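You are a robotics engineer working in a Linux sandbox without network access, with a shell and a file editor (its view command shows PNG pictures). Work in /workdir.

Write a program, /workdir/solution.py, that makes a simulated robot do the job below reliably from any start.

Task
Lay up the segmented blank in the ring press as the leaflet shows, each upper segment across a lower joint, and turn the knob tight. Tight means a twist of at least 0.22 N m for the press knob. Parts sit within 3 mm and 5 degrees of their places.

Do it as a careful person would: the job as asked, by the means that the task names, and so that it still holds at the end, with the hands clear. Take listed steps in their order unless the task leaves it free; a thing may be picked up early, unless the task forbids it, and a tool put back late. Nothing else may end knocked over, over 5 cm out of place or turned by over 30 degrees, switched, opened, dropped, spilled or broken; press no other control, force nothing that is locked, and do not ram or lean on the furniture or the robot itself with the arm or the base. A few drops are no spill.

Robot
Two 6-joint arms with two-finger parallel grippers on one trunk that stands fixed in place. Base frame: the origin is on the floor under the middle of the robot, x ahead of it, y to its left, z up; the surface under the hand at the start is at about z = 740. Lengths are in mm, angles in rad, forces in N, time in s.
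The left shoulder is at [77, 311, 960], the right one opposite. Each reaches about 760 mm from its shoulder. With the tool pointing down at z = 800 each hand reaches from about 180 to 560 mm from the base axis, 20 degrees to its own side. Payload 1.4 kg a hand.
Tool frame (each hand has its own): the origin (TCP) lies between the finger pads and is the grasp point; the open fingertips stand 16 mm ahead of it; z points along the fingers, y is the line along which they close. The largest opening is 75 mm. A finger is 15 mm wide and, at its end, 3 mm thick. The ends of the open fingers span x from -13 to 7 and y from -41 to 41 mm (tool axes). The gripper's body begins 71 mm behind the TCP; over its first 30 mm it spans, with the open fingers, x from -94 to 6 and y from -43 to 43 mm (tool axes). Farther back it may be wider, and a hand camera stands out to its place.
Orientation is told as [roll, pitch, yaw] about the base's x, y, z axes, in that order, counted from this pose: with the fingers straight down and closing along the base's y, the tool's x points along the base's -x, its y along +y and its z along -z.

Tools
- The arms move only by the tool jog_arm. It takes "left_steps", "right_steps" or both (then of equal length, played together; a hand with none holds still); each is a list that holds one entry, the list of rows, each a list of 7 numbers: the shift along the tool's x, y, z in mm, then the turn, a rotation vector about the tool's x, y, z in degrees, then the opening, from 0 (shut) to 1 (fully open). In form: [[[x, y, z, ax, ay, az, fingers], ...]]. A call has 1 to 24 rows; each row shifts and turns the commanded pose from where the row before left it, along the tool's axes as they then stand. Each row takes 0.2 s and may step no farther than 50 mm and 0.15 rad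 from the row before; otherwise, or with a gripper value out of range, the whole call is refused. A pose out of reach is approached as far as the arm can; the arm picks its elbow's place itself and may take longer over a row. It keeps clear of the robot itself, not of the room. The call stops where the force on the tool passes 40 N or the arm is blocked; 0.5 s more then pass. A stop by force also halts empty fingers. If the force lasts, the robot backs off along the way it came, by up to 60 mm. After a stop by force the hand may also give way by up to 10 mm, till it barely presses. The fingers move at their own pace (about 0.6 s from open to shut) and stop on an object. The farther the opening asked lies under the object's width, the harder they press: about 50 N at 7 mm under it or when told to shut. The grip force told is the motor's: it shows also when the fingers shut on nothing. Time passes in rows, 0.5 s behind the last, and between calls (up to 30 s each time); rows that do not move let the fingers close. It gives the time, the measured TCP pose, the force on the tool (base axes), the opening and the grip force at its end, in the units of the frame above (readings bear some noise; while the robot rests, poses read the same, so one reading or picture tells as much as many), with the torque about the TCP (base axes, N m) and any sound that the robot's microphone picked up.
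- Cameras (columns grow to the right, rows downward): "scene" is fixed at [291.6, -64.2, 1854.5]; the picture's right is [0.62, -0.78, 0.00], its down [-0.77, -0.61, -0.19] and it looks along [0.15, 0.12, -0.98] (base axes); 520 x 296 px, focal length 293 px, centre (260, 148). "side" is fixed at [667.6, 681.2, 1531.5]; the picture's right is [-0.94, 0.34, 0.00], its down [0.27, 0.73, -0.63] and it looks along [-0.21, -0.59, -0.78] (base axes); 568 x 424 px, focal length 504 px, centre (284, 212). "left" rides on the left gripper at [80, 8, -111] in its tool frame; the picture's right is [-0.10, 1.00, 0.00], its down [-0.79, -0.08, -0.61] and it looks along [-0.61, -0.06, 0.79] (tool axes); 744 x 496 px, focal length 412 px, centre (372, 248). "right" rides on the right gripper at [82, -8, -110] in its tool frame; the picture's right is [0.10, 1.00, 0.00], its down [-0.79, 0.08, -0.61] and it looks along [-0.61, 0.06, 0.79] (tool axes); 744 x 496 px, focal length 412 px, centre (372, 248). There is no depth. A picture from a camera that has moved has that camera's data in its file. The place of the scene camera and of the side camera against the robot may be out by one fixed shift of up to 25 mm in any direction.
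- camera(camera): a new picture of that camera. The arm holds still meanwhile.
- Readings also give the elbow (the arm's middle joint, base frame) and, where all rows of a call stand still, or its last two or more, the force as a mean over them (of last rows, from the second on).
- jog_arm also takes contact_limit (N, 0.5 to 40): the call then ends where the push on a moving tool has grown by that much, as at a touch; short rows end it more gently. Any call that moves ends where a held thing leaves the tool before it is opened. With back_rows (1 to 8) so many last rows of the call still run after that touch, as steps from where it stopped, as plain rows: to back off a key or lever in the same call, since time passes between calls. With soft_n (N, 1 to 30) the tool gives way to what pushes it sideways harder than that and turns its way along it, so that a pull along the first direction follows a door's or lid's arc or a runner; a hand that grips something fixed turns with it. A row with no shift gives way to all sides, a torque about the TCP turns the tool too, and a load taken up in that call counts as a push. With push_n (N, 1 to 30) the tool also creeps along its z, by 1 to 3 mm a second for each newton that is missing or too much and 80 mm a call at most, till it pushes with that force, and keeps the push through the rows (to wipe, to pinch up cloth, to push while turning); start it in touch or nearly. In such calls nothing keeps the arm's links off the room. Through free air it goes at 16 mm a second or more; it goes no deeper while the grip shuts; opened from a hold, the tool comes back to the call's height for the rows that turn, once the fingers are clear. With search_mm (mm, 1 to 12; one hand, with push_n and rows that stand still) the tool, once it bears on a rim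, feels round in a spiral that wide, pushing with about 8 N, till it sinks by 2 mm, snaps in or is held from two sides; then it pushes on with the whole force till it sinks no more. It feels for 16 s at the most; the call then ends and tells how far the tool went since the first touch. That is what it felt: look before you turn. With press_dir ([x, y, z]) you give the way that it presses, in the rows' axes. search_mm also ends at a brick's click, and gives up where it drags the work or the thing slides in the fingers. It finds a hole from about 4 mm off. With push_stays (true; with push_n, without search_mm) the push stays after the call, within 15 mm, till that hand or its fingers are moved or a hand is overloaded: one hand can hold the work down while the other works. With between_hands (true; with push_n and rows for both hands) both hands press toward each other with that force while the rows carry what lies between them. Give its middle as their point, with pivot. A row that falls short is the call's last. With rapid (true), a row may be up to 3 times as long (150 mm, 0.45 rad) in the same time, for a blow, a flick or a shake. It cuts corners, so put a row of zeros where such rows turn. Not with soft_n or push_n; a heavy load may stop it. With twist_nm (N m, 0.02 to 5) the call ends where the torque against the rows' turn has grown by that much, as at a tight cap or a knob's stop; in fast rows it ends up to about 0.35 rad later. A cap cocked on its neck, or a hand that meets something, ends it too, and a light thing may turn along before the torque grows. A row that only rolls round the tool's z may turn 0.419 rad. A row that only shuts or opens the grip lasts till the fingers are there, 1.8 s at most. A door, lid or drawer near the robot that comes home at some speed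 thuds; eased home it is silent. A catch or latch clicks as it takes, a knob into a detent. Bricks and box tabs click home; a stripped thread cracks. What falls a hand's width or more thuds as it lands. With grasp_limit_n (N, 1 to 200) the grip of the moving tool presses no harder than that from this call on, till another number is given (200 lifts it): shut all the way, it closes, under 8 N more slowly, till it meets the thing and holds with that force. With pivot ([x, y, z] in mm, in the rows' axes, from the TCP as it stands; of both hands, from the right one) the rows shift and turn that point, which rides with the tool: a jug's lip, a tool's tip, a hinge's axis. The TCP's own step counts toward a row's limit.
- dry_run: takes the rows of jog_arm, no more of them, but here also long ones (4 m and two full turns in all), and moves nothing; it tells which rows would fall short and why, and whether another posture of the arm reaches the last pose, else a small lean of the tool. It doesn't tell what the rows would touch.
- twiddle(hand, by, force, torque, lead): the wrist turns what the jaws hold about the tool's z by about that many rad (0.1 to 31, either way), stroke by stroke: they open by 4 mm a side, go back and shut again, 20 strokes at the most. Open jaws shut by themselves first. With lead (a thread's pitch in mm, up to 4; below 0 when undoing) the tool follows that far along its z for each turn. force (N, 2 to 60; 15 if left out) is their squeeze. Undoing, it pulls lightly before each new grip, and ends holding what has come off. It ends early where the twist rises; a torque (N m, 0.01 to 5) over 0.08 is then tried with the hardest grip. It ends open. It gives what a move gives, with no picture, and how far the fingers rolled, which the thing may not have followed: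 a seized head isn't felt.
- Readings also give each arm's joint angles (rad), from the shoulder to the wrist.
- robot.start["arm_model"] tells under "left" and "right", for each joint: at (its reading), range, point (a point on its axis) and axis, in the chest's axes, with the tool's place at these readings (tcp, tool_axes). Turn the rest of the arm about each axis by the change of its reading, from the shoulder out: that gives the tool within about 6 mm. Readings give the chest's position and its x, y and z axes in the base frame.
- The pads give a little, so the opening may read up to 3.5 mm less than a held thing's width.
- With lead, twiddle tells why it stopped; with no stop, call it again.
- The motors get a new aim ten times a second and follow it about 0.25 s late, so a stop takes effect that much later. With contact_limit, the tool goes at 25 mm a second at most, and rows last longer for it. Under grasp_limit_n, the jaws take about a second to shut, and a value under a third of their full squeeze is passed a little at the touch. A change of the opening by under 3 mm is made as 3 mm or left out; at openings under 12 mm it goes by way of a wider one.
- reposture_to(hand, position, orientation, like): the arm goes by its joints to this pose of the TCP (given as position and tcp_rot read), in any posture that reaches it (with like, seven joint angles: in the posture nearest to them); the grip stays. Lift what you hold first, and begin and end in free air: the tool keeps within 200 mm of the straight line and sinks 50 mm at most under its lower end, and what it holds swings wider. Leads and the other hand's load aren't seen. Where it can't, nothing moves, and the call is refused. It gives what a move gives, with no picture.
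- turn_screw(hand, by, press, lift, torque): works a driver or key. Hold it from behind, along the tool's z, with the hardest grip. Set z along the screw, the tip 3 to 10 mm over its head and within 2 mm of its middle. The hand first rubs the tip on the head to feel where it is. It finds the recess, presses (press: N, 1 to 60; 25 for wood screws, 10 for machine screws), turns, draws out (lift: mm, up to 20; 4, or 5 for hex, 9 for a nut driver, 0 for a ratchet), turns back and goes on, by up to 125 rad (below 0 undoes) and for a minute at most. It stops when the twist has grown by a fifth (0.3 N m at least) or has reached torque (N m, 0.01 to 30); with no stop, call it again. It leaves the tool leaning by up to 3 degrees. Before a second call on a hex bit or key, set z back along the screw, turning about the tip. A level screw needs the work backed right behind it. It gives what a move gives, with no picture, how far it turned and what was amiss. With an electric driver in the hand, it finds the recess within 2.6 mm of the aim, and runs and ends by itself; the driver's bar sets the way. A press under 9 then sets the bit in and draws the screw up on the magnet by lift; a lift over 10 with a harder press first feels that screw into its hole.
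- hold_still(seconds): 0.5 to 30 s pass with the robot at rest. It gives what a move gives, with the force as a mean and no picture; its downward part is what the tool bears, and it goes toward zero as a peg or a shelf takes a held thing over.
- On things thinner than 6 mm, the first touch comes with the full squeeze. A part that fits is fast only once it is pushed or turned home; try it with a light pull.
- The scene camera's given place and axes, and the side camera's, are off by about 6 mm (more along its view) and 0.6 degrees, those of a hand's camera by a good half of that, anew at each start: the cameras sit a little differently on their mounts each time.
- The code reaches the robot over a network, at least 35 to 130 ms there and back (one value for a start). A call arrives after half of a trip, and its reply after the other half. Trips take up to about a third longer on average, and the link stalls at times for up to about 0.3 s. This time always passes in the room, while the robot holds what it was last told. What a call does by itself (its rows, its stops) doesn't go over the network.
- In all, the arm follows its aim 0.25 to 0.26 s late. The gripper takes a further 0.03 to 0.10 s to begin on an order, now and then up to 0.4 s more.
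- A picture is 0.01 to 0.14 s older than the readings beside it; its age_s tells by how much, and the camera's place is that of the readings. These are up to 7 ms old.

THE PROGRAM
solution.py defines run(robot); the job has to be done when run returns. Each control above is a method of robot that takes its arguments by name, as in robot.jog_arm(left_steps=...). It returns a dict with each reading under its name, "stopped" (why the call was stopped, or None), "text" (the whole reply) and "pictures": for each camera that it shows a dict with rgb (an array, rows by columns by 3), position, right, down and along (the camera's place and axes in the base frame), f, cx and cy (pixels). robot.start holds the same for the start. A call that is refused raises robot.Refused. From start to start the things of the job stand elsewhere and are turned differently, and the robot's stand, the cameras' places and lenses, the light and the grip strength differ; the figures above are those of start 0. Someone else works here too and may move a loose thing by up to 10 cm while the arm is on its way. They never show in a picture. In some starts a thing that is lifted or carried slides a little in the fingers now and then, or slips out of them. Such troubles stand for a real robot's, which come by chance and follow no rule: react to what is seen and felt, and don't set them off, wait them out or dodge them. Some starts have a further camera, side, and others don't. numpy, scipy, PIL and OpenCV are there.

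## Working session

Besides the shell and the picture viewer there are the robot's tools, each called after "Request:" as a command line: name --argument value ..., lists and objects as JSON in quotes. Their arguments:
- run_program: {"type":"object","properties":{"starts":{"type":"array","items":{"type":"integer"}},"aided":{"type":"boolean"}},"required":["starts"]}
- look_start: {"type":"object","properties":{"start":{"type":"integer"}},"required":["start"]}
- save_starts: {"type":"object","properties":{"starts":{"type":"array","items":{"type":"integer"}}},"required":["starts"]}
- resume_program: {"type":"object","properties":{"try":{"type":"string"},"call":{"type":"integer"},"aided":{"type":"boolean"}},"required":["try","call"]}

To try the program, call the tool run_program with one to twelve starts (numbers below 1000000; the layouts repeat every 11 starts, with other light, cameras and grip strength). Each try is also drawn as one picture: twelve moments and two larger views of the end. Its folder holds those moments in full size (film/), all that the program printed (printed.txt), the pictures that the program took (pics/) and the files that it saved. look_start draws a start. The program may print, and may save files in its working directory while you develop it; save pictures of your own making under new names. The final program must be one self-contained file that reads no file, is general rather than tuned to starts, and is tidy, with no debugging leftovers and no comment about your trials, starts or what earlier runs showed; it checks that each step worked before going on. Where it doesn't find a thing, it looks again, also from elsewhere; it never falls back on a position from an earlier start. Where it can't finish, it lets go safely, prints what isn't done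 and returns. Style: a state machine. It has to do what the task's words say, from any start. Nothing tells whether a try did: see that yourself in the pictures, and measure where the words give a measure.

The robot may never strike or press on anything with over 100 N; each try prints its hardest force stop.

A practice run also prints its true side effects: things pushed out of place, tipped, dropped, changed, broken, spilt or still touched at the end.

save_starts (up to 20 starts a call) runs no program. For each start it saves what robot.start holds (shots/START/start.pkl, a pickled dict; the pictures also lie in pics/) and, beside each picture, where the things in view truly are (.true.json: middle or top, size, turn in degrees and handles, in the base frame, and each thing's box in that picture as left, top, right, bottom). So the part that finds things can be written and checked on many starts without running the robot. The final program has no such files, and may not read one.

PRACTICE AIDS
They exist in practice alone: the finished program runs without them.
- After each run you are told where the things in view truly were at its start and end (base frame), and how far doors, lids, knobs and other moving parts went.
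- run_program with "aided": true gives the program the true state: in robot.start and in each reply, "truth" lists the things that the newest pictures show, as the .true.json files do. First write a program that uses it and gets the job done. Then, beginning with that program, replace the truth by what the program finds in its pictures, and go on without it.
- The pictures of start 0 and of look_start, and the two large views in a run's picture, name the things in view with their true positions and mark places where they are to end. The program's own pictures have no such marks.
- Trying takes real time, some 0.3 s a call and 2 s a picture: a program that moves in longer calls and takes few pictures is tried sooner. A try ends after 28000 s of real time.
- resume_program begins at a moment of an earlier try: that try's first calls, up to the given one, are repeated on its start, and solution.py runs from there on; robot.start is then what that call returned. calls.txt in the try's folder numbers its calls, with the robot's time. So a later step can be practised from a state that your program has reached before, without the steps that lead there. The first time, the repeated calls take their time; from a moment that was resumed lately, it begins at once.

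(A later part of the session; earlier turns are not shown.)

View /workdir/tmp/m.png

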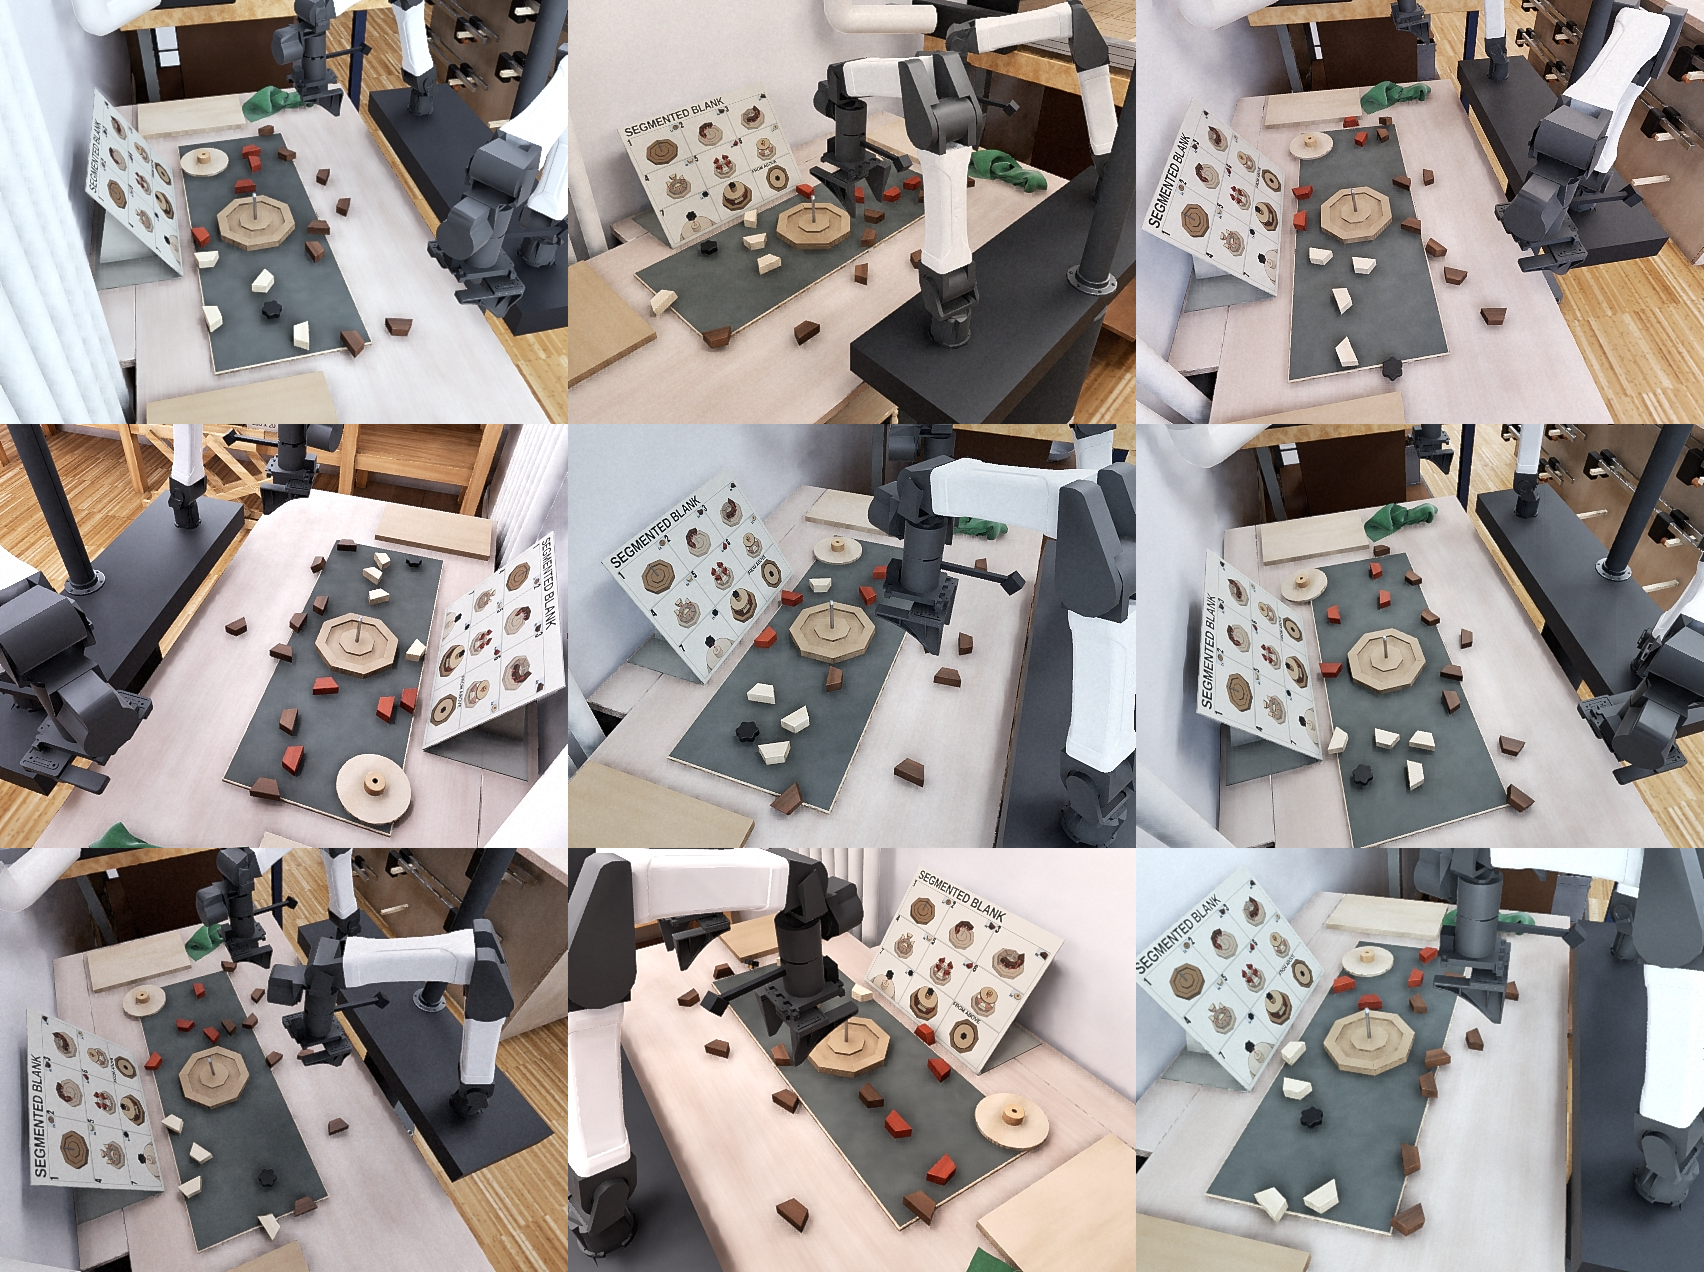

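```bash
cd /workdir; cat > tmp/k0.py <<'E'
import pickle,numpy as np
np.set_printoptions(precision=3,suppress=True)
for s in (0,3,4,9):
  d=pickle.load(open(f'shots/{s}/start.pkl','rb'))
  for h in ('left','right'):
    m=d['arm_model'][h]; P=np.array(m['point']);A=np.array(m['axis']);q=np.array(m['at']);R=np.array(m['tool_axes']).T;t=np.array(m['tcp'])
    n=A[1]; r=np.array([n[1],-n[0],0])
    f=lambda p:np.array([(p-P[0])@r,p[2]])
    a=f(P[3])-f(P[1]);b=f(P[4])-f(P[3])
    # wrist centre
    M=np.c_[A[5],-A[6]];x=np.linalg.lstsq(M,P[6]-P[5],rcond=None)[0];W=P[5]+A[5]*x[0]
    c=f(W)-f(P[4])
    ang=lambda v:np.arctan2(v[0],v[1])
    print(s,h,'az',np.arctan2(r[1],r[0]).round(4),q[0],'sh',f(P[1]),'L',np.linalg.norm(a).round(2),np.linalg.norm(b).round(2),np.linalg.norm(c).round(2),'off',np.array([ang(a)-q[1],ang(b)-ang(a)-q[3],ang(c)-ang(b)-q[4]]),'tcp',R.T@(t-W),'W.n',((W-P[0])@n).round(2),'ax5.r',(A[5]@r).round(2),'ax6',R.T@A[6],'q56',q[5:], 'zn',np.arcsin(R[:,2]@n).round(4),'yn',np.arctan2(R[:,0]@n,R[:,1]@n).round(4))
    p=d['pictures'][h]; Rc=np.c_[p['right'],p['down'],p['along']]
    print('   cam',R.T@(p['position']-t-np.array(d['chest position'])),(R.T@Rc).T.ravel(),p['f'],p['rgb'].shape)
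E
python3 tmp/k0.py; python3 - <<'E'
import pickle
for s in range(20):
    d=pickle.load(open(f'/workdir/shots/{s}/start.pkl','rb'))
    print(s,[(c,p['f'],p['rgb'].shape[:2])+((tuple(p['position'].round().astype(int).tolist()),) if c in('scene','side') else ()) for c,p in d['pictures'].items()])
E
```

```text
0 left az 0.5635 -0.56339 sh [20.002  0.   ] L 263.98 252.21 73.93 off [ 0.    -0.24  -6.042] tcp [ 44.031   0.034 166.292] W.n -0.04 ax5.r 1.0 ax6 [-0. -0. -1.] q56 [ 1.577 -0.554] zn 0.0066 yn 0.5543
   cam [  79.951    7.237 -109.819] [-0.097  0.995  0.001 -0.787 -0.076 -0.613 -0.61  -0.06   0.79 ] 411.6 (496, 744, 3)
0 right az 0.5505 0.55048 sh [19.982  0.   ] L 264.04 252.27 73.97 off [-0.    -0.24   0.241] tcp [ 43.953   0.013 166.386] W.n 0.02 ax5.r -1.0 ax6 [-0.  0.  1.] q56 [1.562 0.535] zn 0.0091 yn 0.5353
   cam [  81.195   -7.921 -109.022] [ 0.098  0.995  0.001 -0.787  0.078 -0.613 -0.61   0.059  0.79 ] 411.6 (496, 744, 3)
3 left az 0.7432 -0.74316 sh [19.958  0.   ] L 263.99 252.16 74.04 off [ 0.    -0.241 -6.044] tcp [ 44.033  -0.039 166.275] W.n 0.02 ax5.r 1.0 ax6 [ 0. -0. -1.] q56 [ 1.577 -0.732] zn 0.0057 yn 0.7317
   cam [  80.753    8.287 -110.083] [-0.098  0.995  0.001 -0.787 -0.077 -0.613 -0.61  -0.06   0.79 ] 411.6 (496, 744, 3)
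3 right az -0.4234 -0.42342 sh [19.962  0.   ] L 264.04 252.27 73.99 off [-0.    -0.24  -6.043] tcp [ 44.011   0.056 166.252] W.n -0.01 ax5.r -1.0 ax6 [0. 0. 1.] q56 [ 1.575 -0.415] zn -0.0041 yn -0.4146
   cam [  80.86    -7.904 -110.162] [ 0.098  0.995  0.001 -0.787  0.078 -0.612 -0.609  0.059  0.791] 411.6 (496, 744, 3)
4 left az -0.2196 0.21956 sh [19.99  0.  ] L 263.98 252.21 73.91 off [ 0.   -0.24  0.24] tcp [ 44.003  -0.034 166.299] W.n 0.04 ax5.r 1.0 ax6 [ 0.  0. -1.] q56 [1.558 0.215] zn -0.0127 yn -0.2154
   cam [  80.338    7.336 -109.807] [-0.097  0.995 -0.001 -0.786 -0.077 -0.613 -0.61  -0.059  0.79 ] 411.6 (496, 744, 3)
4 right az -0.4366 -0.43668 sh [19.955  0.   ] L 264.04 252.25 74.0 off [ 0.    -0.24  -6.043] tcp [ 44.006   0.012 166.376] W.n -0.01 ax5.r -1.0 ax6 [-0.  0.  1.] q56 [ 1.575 -0.427] zn -0.0039 yn -0.4267
   cam [  79.707   -8.249 -110.399] [ 0.098  0.995 -0.    -0.786  0.077 -0.613 -0.61   0.06   0.79 ] 411.6 (496, 744, 3)
9 left az -0.5594 0.55938 sh [19.95  0.  ] L 264.04 252.19 74.01 off [ 0.   -0.24  0.24] tcp [ 44.041  -0.005 166.29 ] W.n -0.02 ax5.r 1.0 ax6 [-0.  0. -1.] q56 [1.558 0.547] zn -0.0125 yn -0.5471
   cam [  81.032    8.125 -110.462] [-0.099  0.995 -0.002 -0.787 -0.079 -0.611 -0.608 -0.059  0.791] 411.6 (496, 744, 3)
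9 right az -0.5711 -0.57107 sh [19.971  0.   ] L 263.98 252.24 73.92 off [ 0.    -0.24  -6.044] tcp [ 44.047   0.013 166.402] W.n 0.04 ax5.r -1.0 ax6 [-0. -0.  1.] q56 [ 1.581 -0.562] zn -0.0098 yn -0.5622
   cam [  81.073   -8.289 -110.43 ] [ 0.096  0.996 -0.001 -0.788  0.075 -0.612 -0.609  0.06   0.791] 411.6 (496, 744, 3)
0 [('scene', 292.9, (296, 520), (292, -64, 1854)), ('right', 411.6, (496, 744)), ('left', 411.6, (496, 744)), ('side', 503.6, (424, 568), (668, 681, 1532))]
1 [('scene', 406.6, (296, 520), (153, -254, 2148)), ('right', 411.6, (496, 744)), ('left', 411.6, (496, 744)), ('side', 582.5, (424, 568), (707, 1016, 1666))]
2 [('scene', 324.6, (296, 520), (627, 15, 1827)), ('right', 411.6, (496, 744)), ('left', 411.6, (496, 744)), ('side', 582.5, (424, 568), (-334, 924, 1569))]
3 [('scene', 285.2, (296, 520), (263, -209, 1823)), ('right', 411.6, (496, 744)), ('left', 411.6, (496, 744)), ('side', 392.2, (424, 568), (529, 854, 1499))]
4 [('scene', 379.0, (296, 520), (285, 80, 1853)), ('right', 411.6, (496, 744)), ('left', 411.6, (496, 744)), ('side', 476.7, (424, 568), (660, -638, 1556))]
5 [('scene', 406.6, (296, 520), (120, 350, 2142)), ('right', 411.6, (496, 744)), ('left', 411.6, (496, 744)), ('side', 499.4, (424, 568), (242, 710, 1502))]
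6 [('scene', 327.5, (296, 520), (213, 94, 1858)), ('right', 411.6, (496, 744)), ('left', 411.6, (496, 744)), ('side', 431.5, (424, 568), (667, 696, 1599))]
7 [('scene', 406.6, (296, 520), (114, -104, 2159)), ('right', 411.6, (496, 744)), ('left', 411.6, (496, 744)), ('side', 372.5, (424, 568), (598, 518, 1634))]
8 [('scene', 288.7, (296, 520), (747, -325, 1769)), ('right', 411.6, (496, 744)), ('left', 411.6, (496, 744)), ('side', 491.8, (424, 568), (147, -716, 1441))]
9 [('scene', 406.6, (296, 520), (168, -105, 2163)), ('right', 411.6, (496, 744)), ('left', 411.6, (496, 744)), ('side', 489.0, (424, 568), (298, 720, 1450))]
10 [('scene', 309.5, (296, 520), (304, 57, 1829)), ('right', 411.6, (496, 744)), ('left', 411.6, (496, 744)), ('side', 582.5, (424, 568), (125, -979, 1617))]
11 [('scene', 337.7, (296, 520), (266, 293, 1812)), ('right', 411.6, (496, 744)), ('left', 411.6, (496, 744)), ('side', 582.5, (424, 568), (-209, -1306, 1775))]
12 [('scene', 384.0, (296, 520), (637, 150, 1834)), ('right', 411.6, (496, 744)), ('left', 411.6, (496, 744)), ('side', 510.5, (424, 568), (267, 668, 1542))]
13 [('scene', 317.7, (296, 520), (706, 143, 1813)), ('right', 411.6, (496, 744)), ('left', 411.6, (496, 744)), ('side', 494.3, (424, 568), (314, 842, 1511))]
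14 [('scene', 406.6, (296, 520), (156, -242, 2085)), ('right', 411.6, (496, 744)), ('left', 411.6, (496, 744)), ('side', 491.4, (424, 568), (-37, 777, 1364))]
15 [('scene', 301.9, (296, 520), (774, 265, 1746)), ('right', 411.6, (496, 744)), ('left', 411.6, (496, 744)), ('side', 582.5, (424, 568), (-27, 1042, 1567))]
16 [('scene', 346.8, (296, 520), (255, -69, 1868)), ('right', 411.6, (496, 744)), ('left', 411.6, (496, 744)), ('side', 582.5, (424, 568), (126, 1019, 1630))]
17 [('scene', 261.5, (296, 520), (258, -178, 1854)), ('right', 411.6, (496, 744)), ('left', 411.6, (496, 744)), ('side', 451.6, (424, 568), (638, 720, 1581))]
18 [('scene', 351.4, (296, 520), (100, -294, 2146)), ('right', 411.6, (496, 744)), ('left', 411.6, (496, 744)), ('side', 408.0, (424, 568), (720, 577, 1585))]
19 [('scene', 391.9, (296, 520), (139, 159, 2141)), ('right', 411.6, (496, 744)), ('left', 411.6, (496, 744)), ('side', 427.4, (424, 568), (739, 654, 1496))]
```

```bash
cd /workdir; mkdir -p src; cat > src/kin.py <<'E'
import math
import numpy as np
from scipy.spatial.transform import Rotation

UP = np.array([0.0, 0.0, 1.0])
TOOL_DOWN = np.diag([-1.0, 1.0, -1.0])


def unit(v):
    v = np.asarray(v, float)
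    return v / np.linalg.norm(v)


def rot(v):
    return Rotation.from_rotvec(v).as_matrix()


def rotvec(R):
    return Rotation.from_matrix(R).as_rotvec()


def rot_z(a):
    c, s = math.cos(a), math.sin(a)
    return np.array([[c, -s, 0.0], [s, c, 0.0], [0.0, 0.0, 1.0]])


def rot_y(a):
    c, s = math.cos(a), math.sin(a)
    return np.array([[c, 0.0, s], [0.0, 1.0, 0.0], [-s, 0.0, c]])


def rot_x(a):
    c, s = math.cos(a), math.sin(a)
    return np.array([[1.0, 0.0, 0.0], [0.0, c, -s], [0.0, s, c]])


def pose(R=None, p=(0, 0, 0)):
    T = np.eye(4)
    if R is not None:
        T[:3, :3] = R
    T[:3, 3] = p
    return T


def inv(T):
    return pose(T[:3, :3].T, -T[:3, :3].T @ T[:3, 3])


def apply(T, pts):
    return np.asarray(pts, float) @ T[:3, :3].T + T[:3, 3]


def wrap(a, period=2 * math.pi):
    return (a + period / 2) % period - period / 2


class Kinematics:
    """One arm; joints are (azimuth, shoulder, elbow, wrist pitch, wrist lean, roll)."""
    SHOULDER, UPPER, FORE, WRIST, BEND = 20.0, 264.0, 252.2, 74.0, 0.240
    TCP = np.array([44.0, 0.0, 166.3])
    LOW = np.array([-2.5, -1.535, 0.24, -1.535, -1.535, -2.059])
    HIGH = np.array([2.5, 2.059, 3.054, 1.535, 1.535, 2.059])

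    def __init__(self, base, side):
        self.base = np.asarray(base, float)
        self.side = side

    def from_reading(self, q):
        s = self.side
        return np.array([-s * q[0], q[1], q[3], q[4], s * (q[5] - math.pi / 2), -s * q[6]])

    def chain(self, q):
        Rz = rot_z(q[0])
        shoulder = self.base + Rz[:, 0] * self.SHOULDER
        angles = (q[1], q[1] + q[2] - self.BEND, q[1] + q[2] + q[3])
        pts = [shoulder]
        for a, length in zip(angles, (self.UPPER, self.FORE, self.WRIST)):
            pts.append(pts[-1] + length * (Rz[:, 0] * math.sin(a) + UP * math.cos(a)))
        R = Rz @ rot_y(angles[2]) @ rot_x(-q[4]) @ rot_z(q[5])
        return pts, R

    def forward(self, q):
        pts, R = self.chain(q)
        return pose(R, pts[-1] + R @ self.TCP)

    def inverse(self, T):
        """Elbow-up joints for the pose, or None where it lies out of reach."""
        R = T[:3, :3]
        w = T[:3, 3] - R @ self.TCP - self.base
        az = math.atan2(w[1], w[0])
        L = rot_z(-az) @ R
        lean = math.asin(max(-1.0, min(1.0, L[1, 2])))
        pitch = math.atan2(L[0, 2], L[2, 2])
        if pitch < -1.0:
            pitch += 2 * math.pi
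        roll = math.atan2(L[1, 0], L[1, 1])
        r = math.hypot(w[0], w[1]) - self.SHOULDER - self.WRIST * math.sin(pitch)
        z = w[2] - self.WRIST * math.cos(pitch)
        c = (r * r + z * z - self.UPPER ** 2 - self.FORE ** 2) / (2 * self.UPPER * self.FORE)
        if abs(c) > 1:
            return None
        bend = math.acos(c)
        q1 = math.atan2(r, z) - math.atan2(self.FORE * math.sin(bend), self.UPPER + self.FORE * c)
        q2 = bend + self.BEND
        return np.array([az, q1, q2, pitch - q1 - q2, lean, roll])

    def margin(self, q):
        """Distance (rad) of the joints from their limits; below zero outside of them."""
        if q is None:
            return -1.0
        return float(min((q - self.LOW).min(), (self.HIGH - q).min()))
E
cat > tmp/k1.py <<'E'
import sys;sys.path.insert(0,'src')
from kin import *
import pickle
np.set_printoptions(precision=3,suppress=True)
K={'left':Kinematics([60,300,960],1),'right':Kinematics([60,-300,960],-1)}
for s in (0,4):
  d=pickle.load(open(f'shots/{s}/start.pkl','rb'))
  for h in K:
    q=K[h].from_reading(d[h+'_joint angles']);T=K[h].forward(q)
    r=d[h+'_tcp_rot'];R=rot_z(r[2])@rot_y(r[1])@rot_x(r[0])@TOOL_DOWN
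    print(T[:3,3]-d[h+'_position'],rotvec(R.T@T[:3,:3]),K[h].inverse(T)-q)
def opts(k,p,ydir,m=0.05):
    y=np.array([math.cos(ydir),math.sin(ydir),0]);z=-UP;x=np.cross(y,z)
    ok=[]
    for t in range(-60,61,5):
        R=np.c_[x,y,z]@rot_y(math.radians(-t))   # t>0: fingers lean toward -x tool, camera goes down
        q=k.inverse(pose(R,p))
        if k.margin(q)>m and q[2]>0.24+0.3: ok.append(t)
    return (ok[0],ok[-1]) if ok else None
for py in (0,150,-50):
  print('press y',py)
  for i in range(16):
    a=i*math.pi/8;p=np.array([570+51*math.cos(a),py+51*math.sin(a),782])
    print(i*22.5,[(h[0],sg,opts(K[h],p,a+(0 if sg>0 else math.pi))) for h in K for sg in (1,-1) if opts(K[h],p,a+(0 if sg>0 else math.pi))])
E
python3 tmp/k1.py
```

```text
[0.197 0.536 0.301] [-0.001 -0.002  0.   ] [ 0. -0.  0. -0.  0.  0.]
[-0.025 -0.189 -0.224] [ 0.001 -0.     0.002] [ 0.  0.  0.  0.  0. -0.]
[-0.039  0.05   0.215] [ 0.    -0.001  0.001] [-0. -0.  0. -0.  0. -0.]
[ 0.208  0.169 -0.035] [-0.001 -0.001 -0.003] [-0.  0.  0. -0. -0. -0.]
press y 0
0.0 []
22.5 [('l', 1, (45, 60))]
45.0 [('l', 1, (35, 60))]
67.5 [('l', 1, (25, 60))]
90.0 [('l', 1, (25, 60)), ('r', 1, (40, 60))]
112.5 [('l', 1, (20, 60)), ('r', 1, (30, 60))]
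135.0 [('l', 1, (30, 60)), ('l', -1, (-60, -10)), ('r', 1, (25, 60))]
157.5 [('r', 1, (25, 60))]
180.0 [('l', 1, (-45, -20)), ('l', -1, (20, 60)), ('r', 1, (20, 60)), ('r', -1, (-45, -20))]
202.5 [('l', -1, (25, 60))]
225.0 [('l', -1, (25, 60)), ('r', 1, (-60, -10)), ('r', -1, (30, 60))]
247.5 [('l', -1, (30, 60)), ('r', -1, (20, 60))]
270.0 [('l', -1, (40, 60)), ('r', -1, (25, 60))]
292.5 [('r', -1, (25, 60))]
315.0 [('r', -1, (35, 60))]
337.5 [('r', -1, (45, 60))]
press y 150
0.0 []
22.5 [('l', 1, (30, 60))]
45.0 [('l', 1, (20, 60))]
67.5 [('l', 1, (15, 60))]
90.0 [('l', 1, (10, 60))]
112.5 [('l', 1, (5, 60)), ('r', 1, (60, 60))]
135.0 [('l', 1, (-5, 60)), ('l', -1, (-60, -10)), ('r', 1, (50, 60))]
157.5 [('l', 1, (-30, 60)), ('l', -1, (-60, 45)), ('r', 1, (50, 60))]
180.0 [('l', 1, (-60, 25)), ('l', -1, (-15, 60)), ('r', 1, (55, 60))]
202.5 [('l', -1, (0, 60))]
225.0 [('l', -1, (10, 60))]
247.5 [('l', -1, (15, 60))]
270.0 [('l', -1, (20, 60)), ('r', -1, (50, 60))]
292.5 [('l', -1, (25, 60)), ('r', -1, (50, 60))]
315.0 [('l', 1, (-60, -25)), ('l', -1, (45, 60)), ('r', -1, (55, 60))]
337.5 []
press y -50
0.0 []
22.5 [('l', 1, (50, 60))]
45.0 [('l', 1, (40, 60))]
67.5 [('l', 1, (35, 60)), ('r', 1, (45, 60))]
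90.0 [('l', 1, (30, 60)), ('r', 1, (30, 60))]
112.5 [('l', 1, (35, 60)), ('r', 1, (25, 60))]
135.0 [('r', 1, (20, 60))]
157.5 [('r', 1, (15, 60))]
180.0 [('l', -1, (35, 60)), ('r', 1, (10, 60)), ('r', -1, (-60, 0))]
202.5 [('l', -1, (30, 60)), ('r', 1, (-5, 45)), ('r', -1, (-30, 25))]
225.0 [('l', -1, (35, 60)), ('r', 1, (-60, 10)), ('r', -1, (10, 60))]
247.5 [('l', -1, (40, 60)), ('r', -1, (15, 60))]
270.0 [('l', -1, (50, 60)), ('r', -1, (20, 60))]
292.5 [('r', -1, (20, 60))]
315.0 [('r', -1, (30, 60))]
337.5 [('r', -1, (40, 60))]
```

```bash
cd /workdir; cat > src/devarm.py <<'E'
import os, pickle, sys, time
import cv2
np.set_printoptions(precision=2, suppress=True, linewidth=200)
class DArm:
    def __init__(s, robot, name):
        s.robot, s.name = robot, name
        side = 1 if name == 'left' else -1
        s.kin = Kinematics([60, 300 * side, 960], side)
        s.take(robot.start); s.cmd = s.T.copy(); s.open = s.width / 75
    def take(s, r):
        n = s.name; e = r[n + '_tcp_rot']
        s.T = pose(rot_z(e[2]) @ rot_y(e[1]) @ rot_x(e[0]) @ TOOL_DOWN, r[n + '_position'])
        s.q = s.kin.from_reading(r[n + '_joint angles']); s.F = np.array(r[n + '_wrist_force']); s.M = np.array(r[n + '_moment'])
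        s.width = r[n + '_grip_width']; s.r = r
    def rows(s, Ts, opening=None):
        if opening is not None: s.open = opening
        out = []; c = s.cmd
        for T in Ts:
            D = inv(c) @ T; out.append([*map(float, D[:3, 3]), *map(float, np.degrees(rotvec(D[:3, :3]))), float(s.open)]); c = T
        s.cmd = c.copy()
        return out
    def play(s, Ts, opening=None, **kw):
        rows = s.rows(Ts, opening)
        for i in range(0, len(rows), 24):
            r = s.robot.jog_arm(**{s.name + '_steps': [rows[i:i + 24]]}, **kw); s.take(r)
            if r['stopped']: print('STOPPED', r['stopped']); break
        return r
    def line(s, T, step=30, **kw):
        D = inv(s.cmd) @ T; w = rotvec(D[:3, :3])
        n = max(1, int(np.ceil(max(np.linalg.norm(D[:3, 3]) / step, np.linalg.norm(w) / 0.1))))
        return s.play([s.cmd @ pose(rot(w * i / n), D[:3, 3] * i / n) for i in range(1, n + 1)], **kw)
    def joint(s, T, **kw):
        q0 = s.kin.inverse(s.cmd); q1 = s.kin.inverse(T)
        assert s.kin.margin(q1) > 0, q1
        n = 1
        while True:
            Ts = [s.kin.forward(q0 + (q1 - q0) * i / n) for i in range(n + 1)]
            if all(np.linalg.norm(a[:3, 3] - b[:3, 3]) < 40 and np.linalg.norm(rotvec(a[:3, :3].T @ b[:3, :3])) < 0.13 for a, b in zip(Ts, Ts[1:])): break
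            n += 1
        return s.play(Ts[1:], **kw)
    def show(s, tag=''):
        qc = s.kin.inverse(s.cmd)
        print(tag, 't', s.r['time'], 'cmd', s.cmd[:3, 3], 'err', s.T[:3, 3] - s.cmd[:3, 3], 'rot', np.degrees(rotvec(s.T[:3, :3] @ s.cmd[:3, :3].T)), 'dq', None if qc is None else np.degrees(s.q - qc), 'F', s.F, 'w', s.width)
    def pic(s, cam=None, tag=None):
        r = s.robot.camera(camera=cam or s.name); p = r['pictures'][cam or s.name]
        if tag:
            pickle.dump(r, open(tag + '.pkl', 'wb'))
        return r
def tool(p, yaw=0, tilt=0, roll=0):
    return pose(rot_z(math.radians(yaw)) @ rot_y(math.radians(-tilt)) @ rot_x(math.radians(roll)) @ TOOL_DOWN, p)
E
cat > tmp/e1.py <<'E'
def run(robot):
    print(os.getcwd(), os.listdir('.'), os.path.exists('/workdir/src'))
    print([a for a in dir(robot) if not a.startswith('_')])
    L, R = DArm(robot, 'left'), DArm(robot, 'right')
    r = R.joint(tool([330, -330, 980])); R.show('r away'); print(r['text']); print(r.keys(), r['pictures'].keys())
    r = L.joint(tool([560, 120, 1000], -20, 55)); L.show('leaf'); r=L.pic(tag='a'); print(r['text'], r.keys())
    L.joint(tool([640, 100, 960], -20, 55)); L.show('leaf'); L.pic(tag='b')
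    L.joint(tool([640, 100, 920], -20, 45)); L.show('leaf'); L.pic(tag='c')
    L.joint(tool([550, 30, 920], -30, 22)); L.show('press'); L.pic(tag='d')
    for i in range(4):
        L.line(L.cmd @ pose(None, [0, 1, 0])); L.show('y+1')
    for i in range(4):
        L.line(L.cmd @ pose(None, [0, -1, 0])); L.show('y-1')
    for i in range(5):
        L.line(pose(None, [0, 0, 1]) @ L.cmd); L.show('z+1')
    for i in range(5):
        L.line(pose(None, [0, 0, -1]) @ L.cmd); L.show('z-1')
    L.line(L.cmd, opening=0.0); L.show('shut'); L.pic(tag='e')
    L.line(L.cmd, opening=0.4); L.show('0.4'); L.pic(tag='f')
    L.pic('side', tag='g')
E
cat src/kin.py src/devarm.py tmp/e1.py > solution.py
```

```text
(no output)
```

Request:
run_program --starts '[0]' --aided true

```text
start 0: the program crashed; ended at 8 s after 7 calls; force stops 0; side effects: none; picture: runs/002_start0/film.png
truly, at the start (base frame, mm): ring press middle [570.0, 0.0, 796.0], turned -90.0 degrees; walnut segment middle [418.0, -29.0, 760.0], turned -120.0 degrees; walnut segment middle [384.0, 94.0, 754.0], turned 68.0 degrees; walnut segment middle [387.0, 320.0, 755.0], turned -19.0 degrees; walnut segment middle [430.0, 248.0, 760.0], turned 124.0 degrees; walnut segment middle [525.0, -155.0, 760.0], turned -90.0 degrees; walnut segment middle [403.0, -148.0, 756.0], turned -67.0 degrees; walnut segment middle [361.0, -276.0, 751.0], turned -70.0 degrees; walnut segment middle [298.0, -349.0, 751.0], turned 155.0 degrees; maple segment middle [716.0, 44.0, 760.0], turned -98.0 degrees; maple segment middle [695.0, 149.0, 760.0], turned -34.0 degrees; maple segment middle [525.0, 395.0, 760.0], turned -92.0 degrees; maple segment middle [631.0, 367.0, 760.0], turned 140.0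 degrees; padauk segment middle [569.0, 141.0, 760.0], turned -138.0 degrees; padauk segment middle [706.0, -80.0, 760.0], turned 172.0 degrees; padauk segment middle [525.0, -240.0, 760.0], turned -90.0 degrees
truly, at the end (base frame, mm): ring press middle [570.0, 0.0, 796.0], turned -90.0 degrees; walnut segment middle [418.0, -29.0, 760.0], turned -120.0 degrees; walnut segment middle [384.0, 94.0, 754.0], turned 68.0 degrees; walnut segment middle [387.0, 320.0, 755.0], turned -19.0 degrees; walnut segment middle [430.0, 248.0, 760.0], turned 124.0 degrees; walnut segment middle [525.0, -155.0, 760.0], turned -90.0 degrees; walnut segment middle [403.0, -148.0, 756.0], turned -67.0 degrees; walnut segment middle [361.0, -276.0, 751.0], turned -70.0 degrees; walnut segment middle [298.0, -349.0, 751.0], turned 155.0 degrees; maple segment middle [716.0, 44.0, 760.0], turned -98.0 degrees; maple segment middle [695.0, 149.0, 760.0], turned -34.0 degrees; maple segment middle [525.0, 395.0, 760.0], turned -92.0 degrees; maple segment middle [631.0, 367.0, 760.0], turned 140.0 degrees; padauk segment middle [569.0, 141.0, 760.0], turned -138.0 degrees; padauk segment middle [706.0, -80.0, 760.0], turned 172.0 degrees; padauk segment middle [525.0, -240.0, 760.0], turned -90.0 degrees
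ns/002_start0 ['.link', 'solution.py', 'printed.txt', 'pics'] True
['Refused', 'start']
r away t 1.8 cmd [ 330. -330.  980.] err [ 5.2 -0.3 -2.9] rot [-0.12 -0.17 -2.01] dq [-0.21  1.06 -0.68 -0.64 -0.13  1.73] F [ 5.2 -1.4  1.1] w 75.0
time: 1.8
left_position: [265.3, 458.3, 965.3]
left_tcp_rot: [0.0, 0.014, 0.009]
left_wrist_force: [0.2, -0.5, -1.0]
left_moment: [-0.01, 0.01, 0.01]
left_grip_width: 75.0
left_finger_force: 0.2
left_joint angles: [-0.564, 0.101, 0.0, 1.778, 1.272, 1.578, -0.555]
left_elbow: [100.0, 325.1, 1223.0]
right_position: [335.2, -330.3, 977.1]
right_tcp_rot: [-0.002, -0.003, -0.035]
right_wrist_force: [5.2, -1.4, 1.1]
right_moment: [0.04, -0.06, -0.07]
right_grip_width: 75.0
right_finger_force: 0.1
right_joint angles: [-0.099, 0.183, 0.0, 1.635, 1.319, 1.573, -0.065]
right_elbow: [128.1, -307.0, 1220.1]
right joints allow a turn about the tool's z of: [2.269, -2.094]
chest position: [-0.1, 0.0, 960.0]
chest axes: [[1.0, 0.0, 0.0], [0.0, 1.0, 0.0], [0.0, 0.0, 1.0]]
dict_keys(['stopped', 'text', 'time', 'left_position', 'left_tcp_rot', 'left_wrist_force', 'left_moment', 'left_grip_width', 'left_finger_force', 'left_joint angles', 'left_elbow', 'right_position', 'right_tcp_rot', 'right_wrist_force', 'right_moment', 'right_grip_width', 'right_finger_force', 'right_joint angles', 'right_elbow', "right joints allow a turn about the tool's z of", 'chest position', 'chest axes', 'truth', 'pictures']) dict_keys([])
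leaf t 5.5 cmd [ 560.  120. 1000.] err [-7.2  3.6 -2.8] rot [ 1.16  1.09 -0.34] dq [-0.08 -0.84  0.82  1.47  0.22  0.77] F [-7.   2.6 -1.6] w 75.0
taken dict_keys(['stopped', 'text', 'taken', 'truth', 'pictures'])
leaf t 6.8 cmd [640. 100. 960.] err [-2.6  0.3  2.5] rot [-0.08 -0.71  0.24] dq [-0.21 -1.24  2.13 -1.57  0.36 -0.11] F [-9.6  2.4 -3.6] w 75.0
leaf t 8.0 cmd [640. 100. 920.] err [ 1.6 -2.   8.6] rot [-0.75 -2.08  0.12] dq [-0.16 -1.84  2.64 -2.99  0.18 -0.23] F [-11.9   3.1  -2.5] w 75.0
Traceback (most recent call last):
  File "solution.py", line 170, in run
    L.joint(tool([550, 30, 920], -30, 22)); L.show('press'); L.pic(tag='d')
    ~~~~~~~^^^^^^^^^^^^^^^^^^^^^^^^^^^^^^^
  File "solution.py", line 145, in joint
    assert s.kin.margin(q1) > 0, q1
           ^^^^^^^^^^^^^^^^^^^^
AssertionError: None
```

```bash
cd /workdir; ls -R runs/002_start0 | head -50; cat runs/002_start0/calls.txt; python3 - <<'E'
import pickle,cv2,numpy as np
ims=[]
for t in 'abc':
    r=pickle.load(open(f'/workdir/runs/002_start0/{t}.pkl','rb'))
    ims.append(cv2.resize(r['pictures']['left']['rgb'][::-1,::-1,::-1],None,fx=1.3,fy=1.3,interpolation=cv2.INTER_CUBIC))
print(r['taken'],{k:v for k,v in r['pictures']['left'].items() if k!='rgb'}, r['truth'])
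cv2.imwrite('/workdir/tmp/m.png',np.vstack(ims[:2]))
E
```

```text
runs/002_start0:
a.pkl
b.pkl
c.pkl
calls.txt
film
film.png
pics
printed.txt
solution.py

runs/002_start0/film:
00_0s.png
01_0s.png
02_0s.png
03_5s.png
04_5s.png
05_5s.png
06_5s.png
07_5s.png
08_5s.png
09_8s.png
10_8s.png
11_8s.png

runs/002_start0/pics:
000_left.json
000_left.png
000_right.json
000_right.png
000_scene.json
000_scene.png
000_side.json
000_side.png
004_left.json
004_left.png
006_left.json
006_left.png
008_left.json
008_left.png
1 1.8 s jog_arm
2 5.5 s jog_arm
3 5.6 s camera
4 6.8 s jog_arm
5 6.9 s camera
6 8.0 s jog_arm
7 8.1 s camera
 {'position': array([514. , 152.2, 943.4]), 'right': array([0.4012, 0.9133, 0.0696]), 'down': array([ 0.0689, -0.1059,  0.992 ]), 'along': array([ 0.9134, -0.3932, -0.1054]), 'f': 411.6, 'cx': 372.0, 'cy': 248.0, 'age_s': 0.04} [{'name': 'ring press', 'centre': [570.0, 0.0, 796.0], 'size': [176.0, 176.0, 94.0], 'yaw': -90.0, 'tilt': 0, 'foot_top_z': [749.0, 843.0]}, {'name': 'walnut segment', 'centre': [418.0, -29.0, 760.0], 'size': [54.0, 28.0, 22.0], 'yaw': -120.0, 'tilt': 0, 'foot_top_z': [749.0, 771.0]}, {'name': 'walnut segment', 'centre': [384.0, 94.0, 754.0], 'size': [54.0, 28.0, 22.0], 'yaw': 68.0, 'tilt': 90, 'foot_top_z': [740.0, 768.0]}, {'name': 'walnut segment', 'centre': [387.0, 320.0, 755.0], 'size': [54.0, 28.0, 22.0], 'yaw': -19.0, 'tilt': 11, 'foot_top_z': [738.0, 771.0]}, {'name': 'walnut segment', 'centre': [430.0, 248.0, 760.0], 'size': [54.0, 28.0, 22.0], 'yaw': 124.0, 'tilt': 0, 'foot_top_z': [749.0, 771.0]}, {'name': 'walnut segment', 'centre': [525.0, -155.0, 760.0], 'size': [54.0, 28.0, 22.0], 'yaw': -90.0, 'tilt': 0, 'foot_top_z': [749.0, 771.0]}, {'name': 'walnut segment', 'centre': [403.0, -148.0, 756.0], 'size': [54.0, 28.0, 22.0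], 'yaw': -67.0, 'tilt': 19, 'foot_top_z': [738.0, 775.0]}, {'name': 'walnut segment', 'centre': [361.0, -276.0, 751.0], 'size': [54.0, 28.0, 22.0], 'yaw': -70.0, 'tilt': 0, 'foot_top_z': [740.0, 762.0]}, {'name': 'walnut segment', 'centre': [298.0, -349.0, 751.0], 'size': [54.0, 28.0, 22.0], 'yaw': 155.0, 'tilt': 0, 'foot_top_z': [740.0, 762.0]}, {'name': 'maple segment', 'centre': [716.0, 44.0, 760.0], 'size': [54.0, 28.0, 22.0], 'yaw': -98.0, 'tilt': 0, 'foot_top_z': [749.0, 771.0]}, {'name': 'maple segment', 'centre': [695.0, 149.0, 760.0], 'size': [54.0, 28.0, 22.0], 'yaw': -34.0, 'tilt': 0, 'foot_top_z': [749.0, 771.0]}, {'name': 'maple segment', 'centre': [525.0, 395.0, 760.0], 'size': [54.0, 28.0, 22.0], 'yaw': -92.0, 'tilt': 0, 'foot_top_z': [749.0, 771.0]}, {'name': 'maple segment', 'centre': [631.0, 367.0, 760.0], 'size': [54.0, 28.0, 22.0], 'yaw': 140.0, 'tilt': 0, 'foot_top_z': [749.0, 771.0]}, {'name': 'padauk segment', 'centre': [569.0, 141.0, 760.0], 'size': [54.0, 28.0, 22.0], 'yaw': -138.0, 'tilt': 0, 'foot_top_z': [749.0, 771.0]}, {'name': 'padauk segment', 'centre': [706.0, -80.0, 760.0], 'size': [54.0, 28.0, 22.0], 'yaw': 172.0, 'tilt': 0, 'foot_top_z': [749.0, 771.0]}, {'name': 'padauk segment', 'centre': [525.0, -240.0, 760.0], 'size': [54.0, 28.0, 22.0], 'yaw': -90.0, 'tilt': 0, 'foot_top_z': [749.0, 771.0]}]
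```

View /workdir/tmp/m.png

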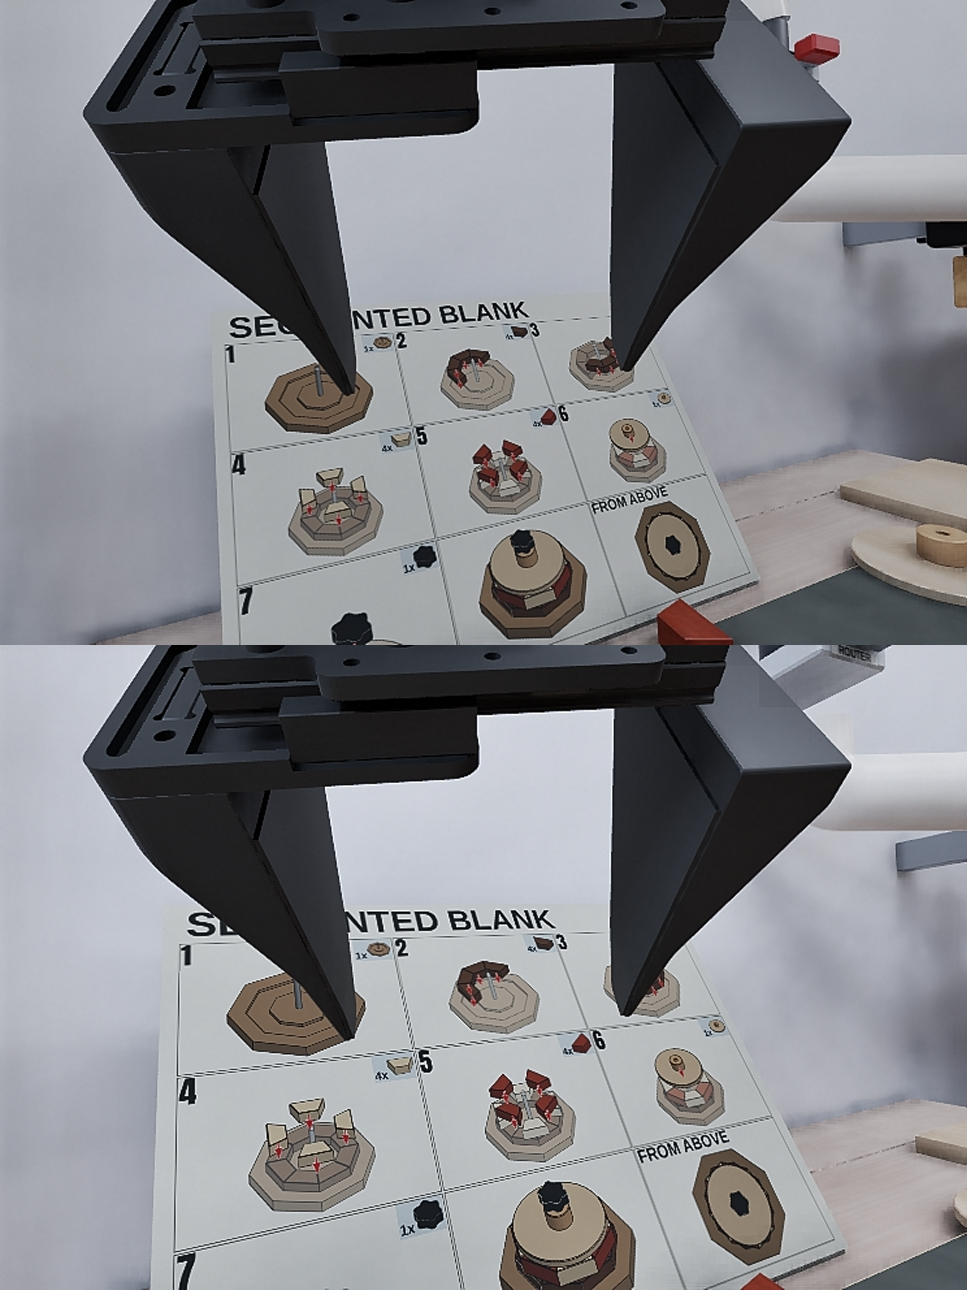

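```bash
cd /workdir; cat > tmp/e1.py <<'E'
def run(robot):
    L, R = DArm(robot, 'left'), DArm(robot, 'right')
    r = R.joint(tool([330, -330, 980])); R.show('r away')
    L.joint(tool([560, 120, 1000], -20, 55)); L.show('leaf')
    L.joint(tool([745, 110, 935], -15, 62)); L.show('leaf'); L.pic(tag='a')
    L.joint(tool([720, 60, 900], -20, 58)); L.show('leaf'); L.pic(tag='b')
    L.joint(tool([560, 40, 920], -30, 35)); L.show('press'); L.pic(tag='c')
    L.joint(tool([450, 70, 900], -30, 0)); L.show('press'); L.pic(tag='d')
    L.joint(tool([540, 30, 870], -30, 25)); L.show('press'); L.pic(tag='d2')
    for i in range(4):
        L.line(L.cmd @ pose(None, [0, 1, 0])); L.show('y+1')
    for i in range(6):
        L.line(L.cmd @ pose(None, [0, -1, 0])); L.show('y-1')
    for i in range(6):
        L.line(pose(None, [0, 0, 2]) @ L.cmd); L.show('z+2')
    for i in range(6):
        L.line(pose(None, [0, 0, -2]) @ L.cmd); L.show('z-2')
    robot.hold_still(seconds=3); L.line(L.cmd); L.show('rest')
    L.line(L.cmd, opening=0.0); L.show('shut'); L.pic(tag='e')
    L.line(L.cmd, opening=0.4); L.show('0.4'); L.pic(tag='f')
    L.pic('side', tag='g')
    R.joint(tool([560, -290, 860], 0, 15)); R.show('plate'); R.pic(tag='h')
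    R.joint(tool([640, -300, 830], 0, 35)); R.show('plate'); R.pic(tag='i')
    L.joint(tool([560, 40, 920], -30, 35), opening=1)
    L.joint(tool([600, 280, 860], 0, 25)); L.show('knob'); L.pic(tag='j')
    L.joint(tool([660, 280, 810], 0, 40)); L.show('knob'); L.pic(tag='k')
E
cat src/kin.py src/devarm.py tmp/e1.py > solution.py; python3 - <<'E'
import sys;sys.path.insert(0,'/workdir')
from solution import *
K=Kinematics([60,300,960],1);KR=Kinematics([60,-300,960],-1)
for T in [tool([745, 110, 935], -15, 62),tool([720, 60, 900], -20, 58),tool([560, 40, 920], -30, 35),tool([450, 70, 900], -30, 0),tool([540, 30, 870], -30, 25),tool([600, 280, 860], 0, 25),tool([660, 280, 810], 0, 40)]: print(K.inverse(T),K.margin(K.inverse(T)))
for T in [tool([560, -290, 860], 0, 15),tool([640, -300, 830], 0, 35)]: print(KR.inverse(T),KR.margin(KR.inverse(T)))
E
```

```text
[-0.27  1.26  0.37  0.43  0.01 -0.01] 0.1265356597260311
[-0.35  1.25  0.48  0.4  -0.    0.  ] 0.23610139296628413
[-0.47  0.8   1.02  0.71 -0.03  0.04] 0.775237984368293
[-0.53  1.05  0.56  1.53  0.   -0.01] 0.00496016903817309
[-0.51  0.96  0.86  0.88 -0.01  0.01] 0.6230932834525484
[-0.04  0.91  1.01  0.79  0.02 -0.04] 0.7447301808403433
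[-0.04  0.99  1.15  0.3   0.02 -0.03] 0.9087115316658447
[ 0.02  0.91  0.97  1.   -0.01  0.02] 0.5373147320365579
[0.   0.94 1.12 0.47 0.   0.  ] 0.8771492700920547
```

Request:
run_program --starts '[0]'

```text
start 0: the program ran to its end; ended at 48 s after 50 calls; force stops 0; side effects: none; picture: runs/003_start0/film.png
truly, at the start (base frame, mm): ring press middle [570.0, 0.0, 796.0], turned -90.0 degrees; walnut segment middle [418.0, -29.0, 760.0], turned -120.0 degrees; walnut segment middle [384.0, 94.0, 754.0], turned 68.0 degrees; walnut segment middle [387.0, 320.0, 755.0], turned -19.0 degrees; walnut segment middle [430.0, 248.0, 760.0], turned 124.0 degrees; walnut segment middle [525.0, -155.0, 760.0], turned -90.0 degrees; walnut segment middle [403.0, -148.0, 756.0], turned -67.0 degrees; walnut segment middle [361.0, -276.0, 751.0], turned -70.0 degrees; walnut segment middle [298.0, -349.0, 751.0], turned 155.0 degrees; maple segment middle [716.0, 44.0, 760.0], turned -98.0 degrees; maple segment middle [695.0, 149.0, 760.0], turned -34.0 degrees; maple segment middle [525.0, 395.0, 760.0], turned -92.0 degrees; maple segment middle [631.0, 367.0, 760.0], turned 140.0 degrees; padauk segment middle [569.0, 141.0, 760.0], turned -138.0 degrees; padauk segment middle [706.0, -80.0, 760.0], turned 172.0 degrees; padauk segment middle [525.0, -240.0, 760.0], turned -90.0 degrees
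truly, at the end (base frame, mm): ring press middle [570.0, 0.0, 796.0], turned -90.0 degrees; walnut segment middle [418.0, -29.0, 760.0], turned -120.0 degrees; walnut segment middle [384.0, 94.0, 754.0], turned 68.0 degrees; walnut segment middle [387.0, 320.0, 755.0], turned -19.0 degrees; walnut segment middle [430.0, 248.0, 760.0], turned 124.0 degrees; walnut segment middle [525.0, -155.0, 760.0], turned -90.0 degrees; walnut segment middle [403.0, -148.0, 756.0], turned -67.0 degrees; walnut segment middle [361.0, -276.0, 751.0], turned -70.0 degrees; maple segment middle [716.0, 44.0, 760.0], turned -98.0 degrees; maple segment middle [695.0, 149.0, 760.0], turned -34.0 degrees; maple segment middle [525.0, 395.0, 760.0], turned -92.0 degrees; maple segment middle [631.0, 367.0, 760.0], turned 140.0 degrees; padauk segment middle [569.0, 141.0, 760.0], turned -138.0 degrees; padauk segment middle [706.0, -80.0, 760.0], turned 172.0 degrees; padauk segment middle [525.0, -240.0, 760.0], turned -90.0 degrees; padauk segment middle [525.0, -325.0, 760.0], turned -90.0 degrees
1 0.21] dq [ 0.15  1.9   0.18 -0.43 -0.02 -0.02] F [ 8.6 -4.  -2.2] w 75.0
z+2 t 25.9 cmd [539.    28.27 878.  ] err [ -2.8    2.73 -20.1 ] rot [1.01 1.75 0.09] dq [ 0.15  1.78  0.76 -0.5  -0.02 -0.02] F [-0.8  1.  -3.9] w 75.0
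z+2 t 26.8 cmd [539.    28.27 880.  ] err [ -2.6    2.73 -19.7 ] rot [1.01 1.75 0.21] dq [ 0.15  1.76  0.84 -0.56 -0.02 -0.02] F [-1.9 -0.6 -3.3] w 75.0
z+2 t 27.6 cmd [539.    28.27 882.  ] err [ -3.     3.23 -20.6 ] rot [1.04 1.8  0.21] dq [ 0.15  1.63  1.11 -0.63 -0.02 -0.02] F [-0.6  0.7 -3.6] w 75.0
z-2 t 28.5 cmd [539.    28.27 880.  ] err [ -3.2    3.13 -18.5 ] rot [1.04 1.8  0.21] dq [ 0.15  1.65  0.56 -0.16 -0.02 -0.02] F [ 0.8 -0.6 -3.3] w 75.0
z-2 t 29.3 cmd [539.    28.27 878.  ] err [ -3.1    3.03 -16.4 ] rot [1.04 1.8  0.21] dq [ 0.15  1.67  0.07  0.31 -0.02 -0.02] F [ 4.9 -2.3 -2.3] w 75.0
z-2 t 30.1 cmd [539.    28.27 876.  ] err [ -3.     2.93 -14.4 ] rot [1.01 1.75 0.21] dq [ 0.15  1.79 -0.4   0.77 -0.02 -0.02] F [ 7.  -3.4  0.2] w 75.0
z-2 t 31.0 cmd [539.    28.27 874.  ] err [ -1.9    2.43 -12.  ] rot [0.89 1.56 0.21] dq [ 0.15  1.79 -0.97  1.   -0.02 -0.02] F [ 9.3 -5.8  0.2] w 75.0
z-2 t 31.8 cmd [539.    28.27 872.  ] err [ -1.7    1.73 -11.7 ] rot [0.84 1.46 0.09] dq [ 0.03  1.79 -1.02  0.93 -0.02 -0.02] F [11.4 -5.5  0.9] w 75.0
z-2 t 32.8 cmd [539.    28.27 870.  ] err [ -2.9    2.53 -14.9 ] rot [1.01 1.75 0.09] dq [ 0.15  1.78 -0.25  0.58 -0.02 -0.02] F [10.5 -5.1 -0.8] w 75.0
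rest t 37.3 cmd [539.    28.27 870.  ] err [ -2.9    2.43 -14.4 ] rot [1.01 1.75 0.09] dq [ 0.03  1.66 -0.25  0.58 -0.02 -0.02] F [ 6.4 -2.7 -0.6] w 75.0
shut t 38.6 cmd [539.    28.27 870.  ] err [ -2.4    2.53 -14.8 ] rot [0.85 1.58 0.18] dq [ 0.15  1.66 -0.19  0.29 -0.02 -0.02] F [12.4 -6.5  0.4] w 0.0
0.4 t 39.7 cmd [539.    28.27 870.  ] err [ -2.8    2.33 -14.9 ] rot [0.9  1.56 0.09] dq [ 0.03  1.66 -0.08  0.29 -0.02 -0.02] F [ 0.9 -1.1 -1.9] w 30.1
plate t 42.2 cmd [ 560. -290.  860.] err [-8.  -0.4  0.7] rot [0.22 1.19 0.34] dq [-0.06 -1.07  1.63  0.53  0.29 -0.42] F [-11.6  -1.5  -1. ] w 75.0
plate t 43.5 cmd [ 640. -300.  830.] err [-5.7  3.3  9.4] rot [ 0.43  1.08 -0.11] dq [ 0.29 -1.12 -0.41  2.64  0.1   0.57] F [-0.8  0.   3. ] w 75.0
knob t 46.7 cmd [600. 280. 860.] err [ 3.7  2.1 10.4] rot [-0.26 -1.41 -0.53] dq [ 0.36 -1.08 -0.08 -0.3  -0.54  0.66] F [-10.6   2.   -0.4] w 74.7
knob t 48.2 cmd [660. 280. 810.] err [ 1.4  2.5 13.5] rot [-0.22  0.01 -0.07] dq [ 0.4  -0.79 -1.7   2.5  -0.47  0.18] F [2.3 0.  2.1] w 74.7
```

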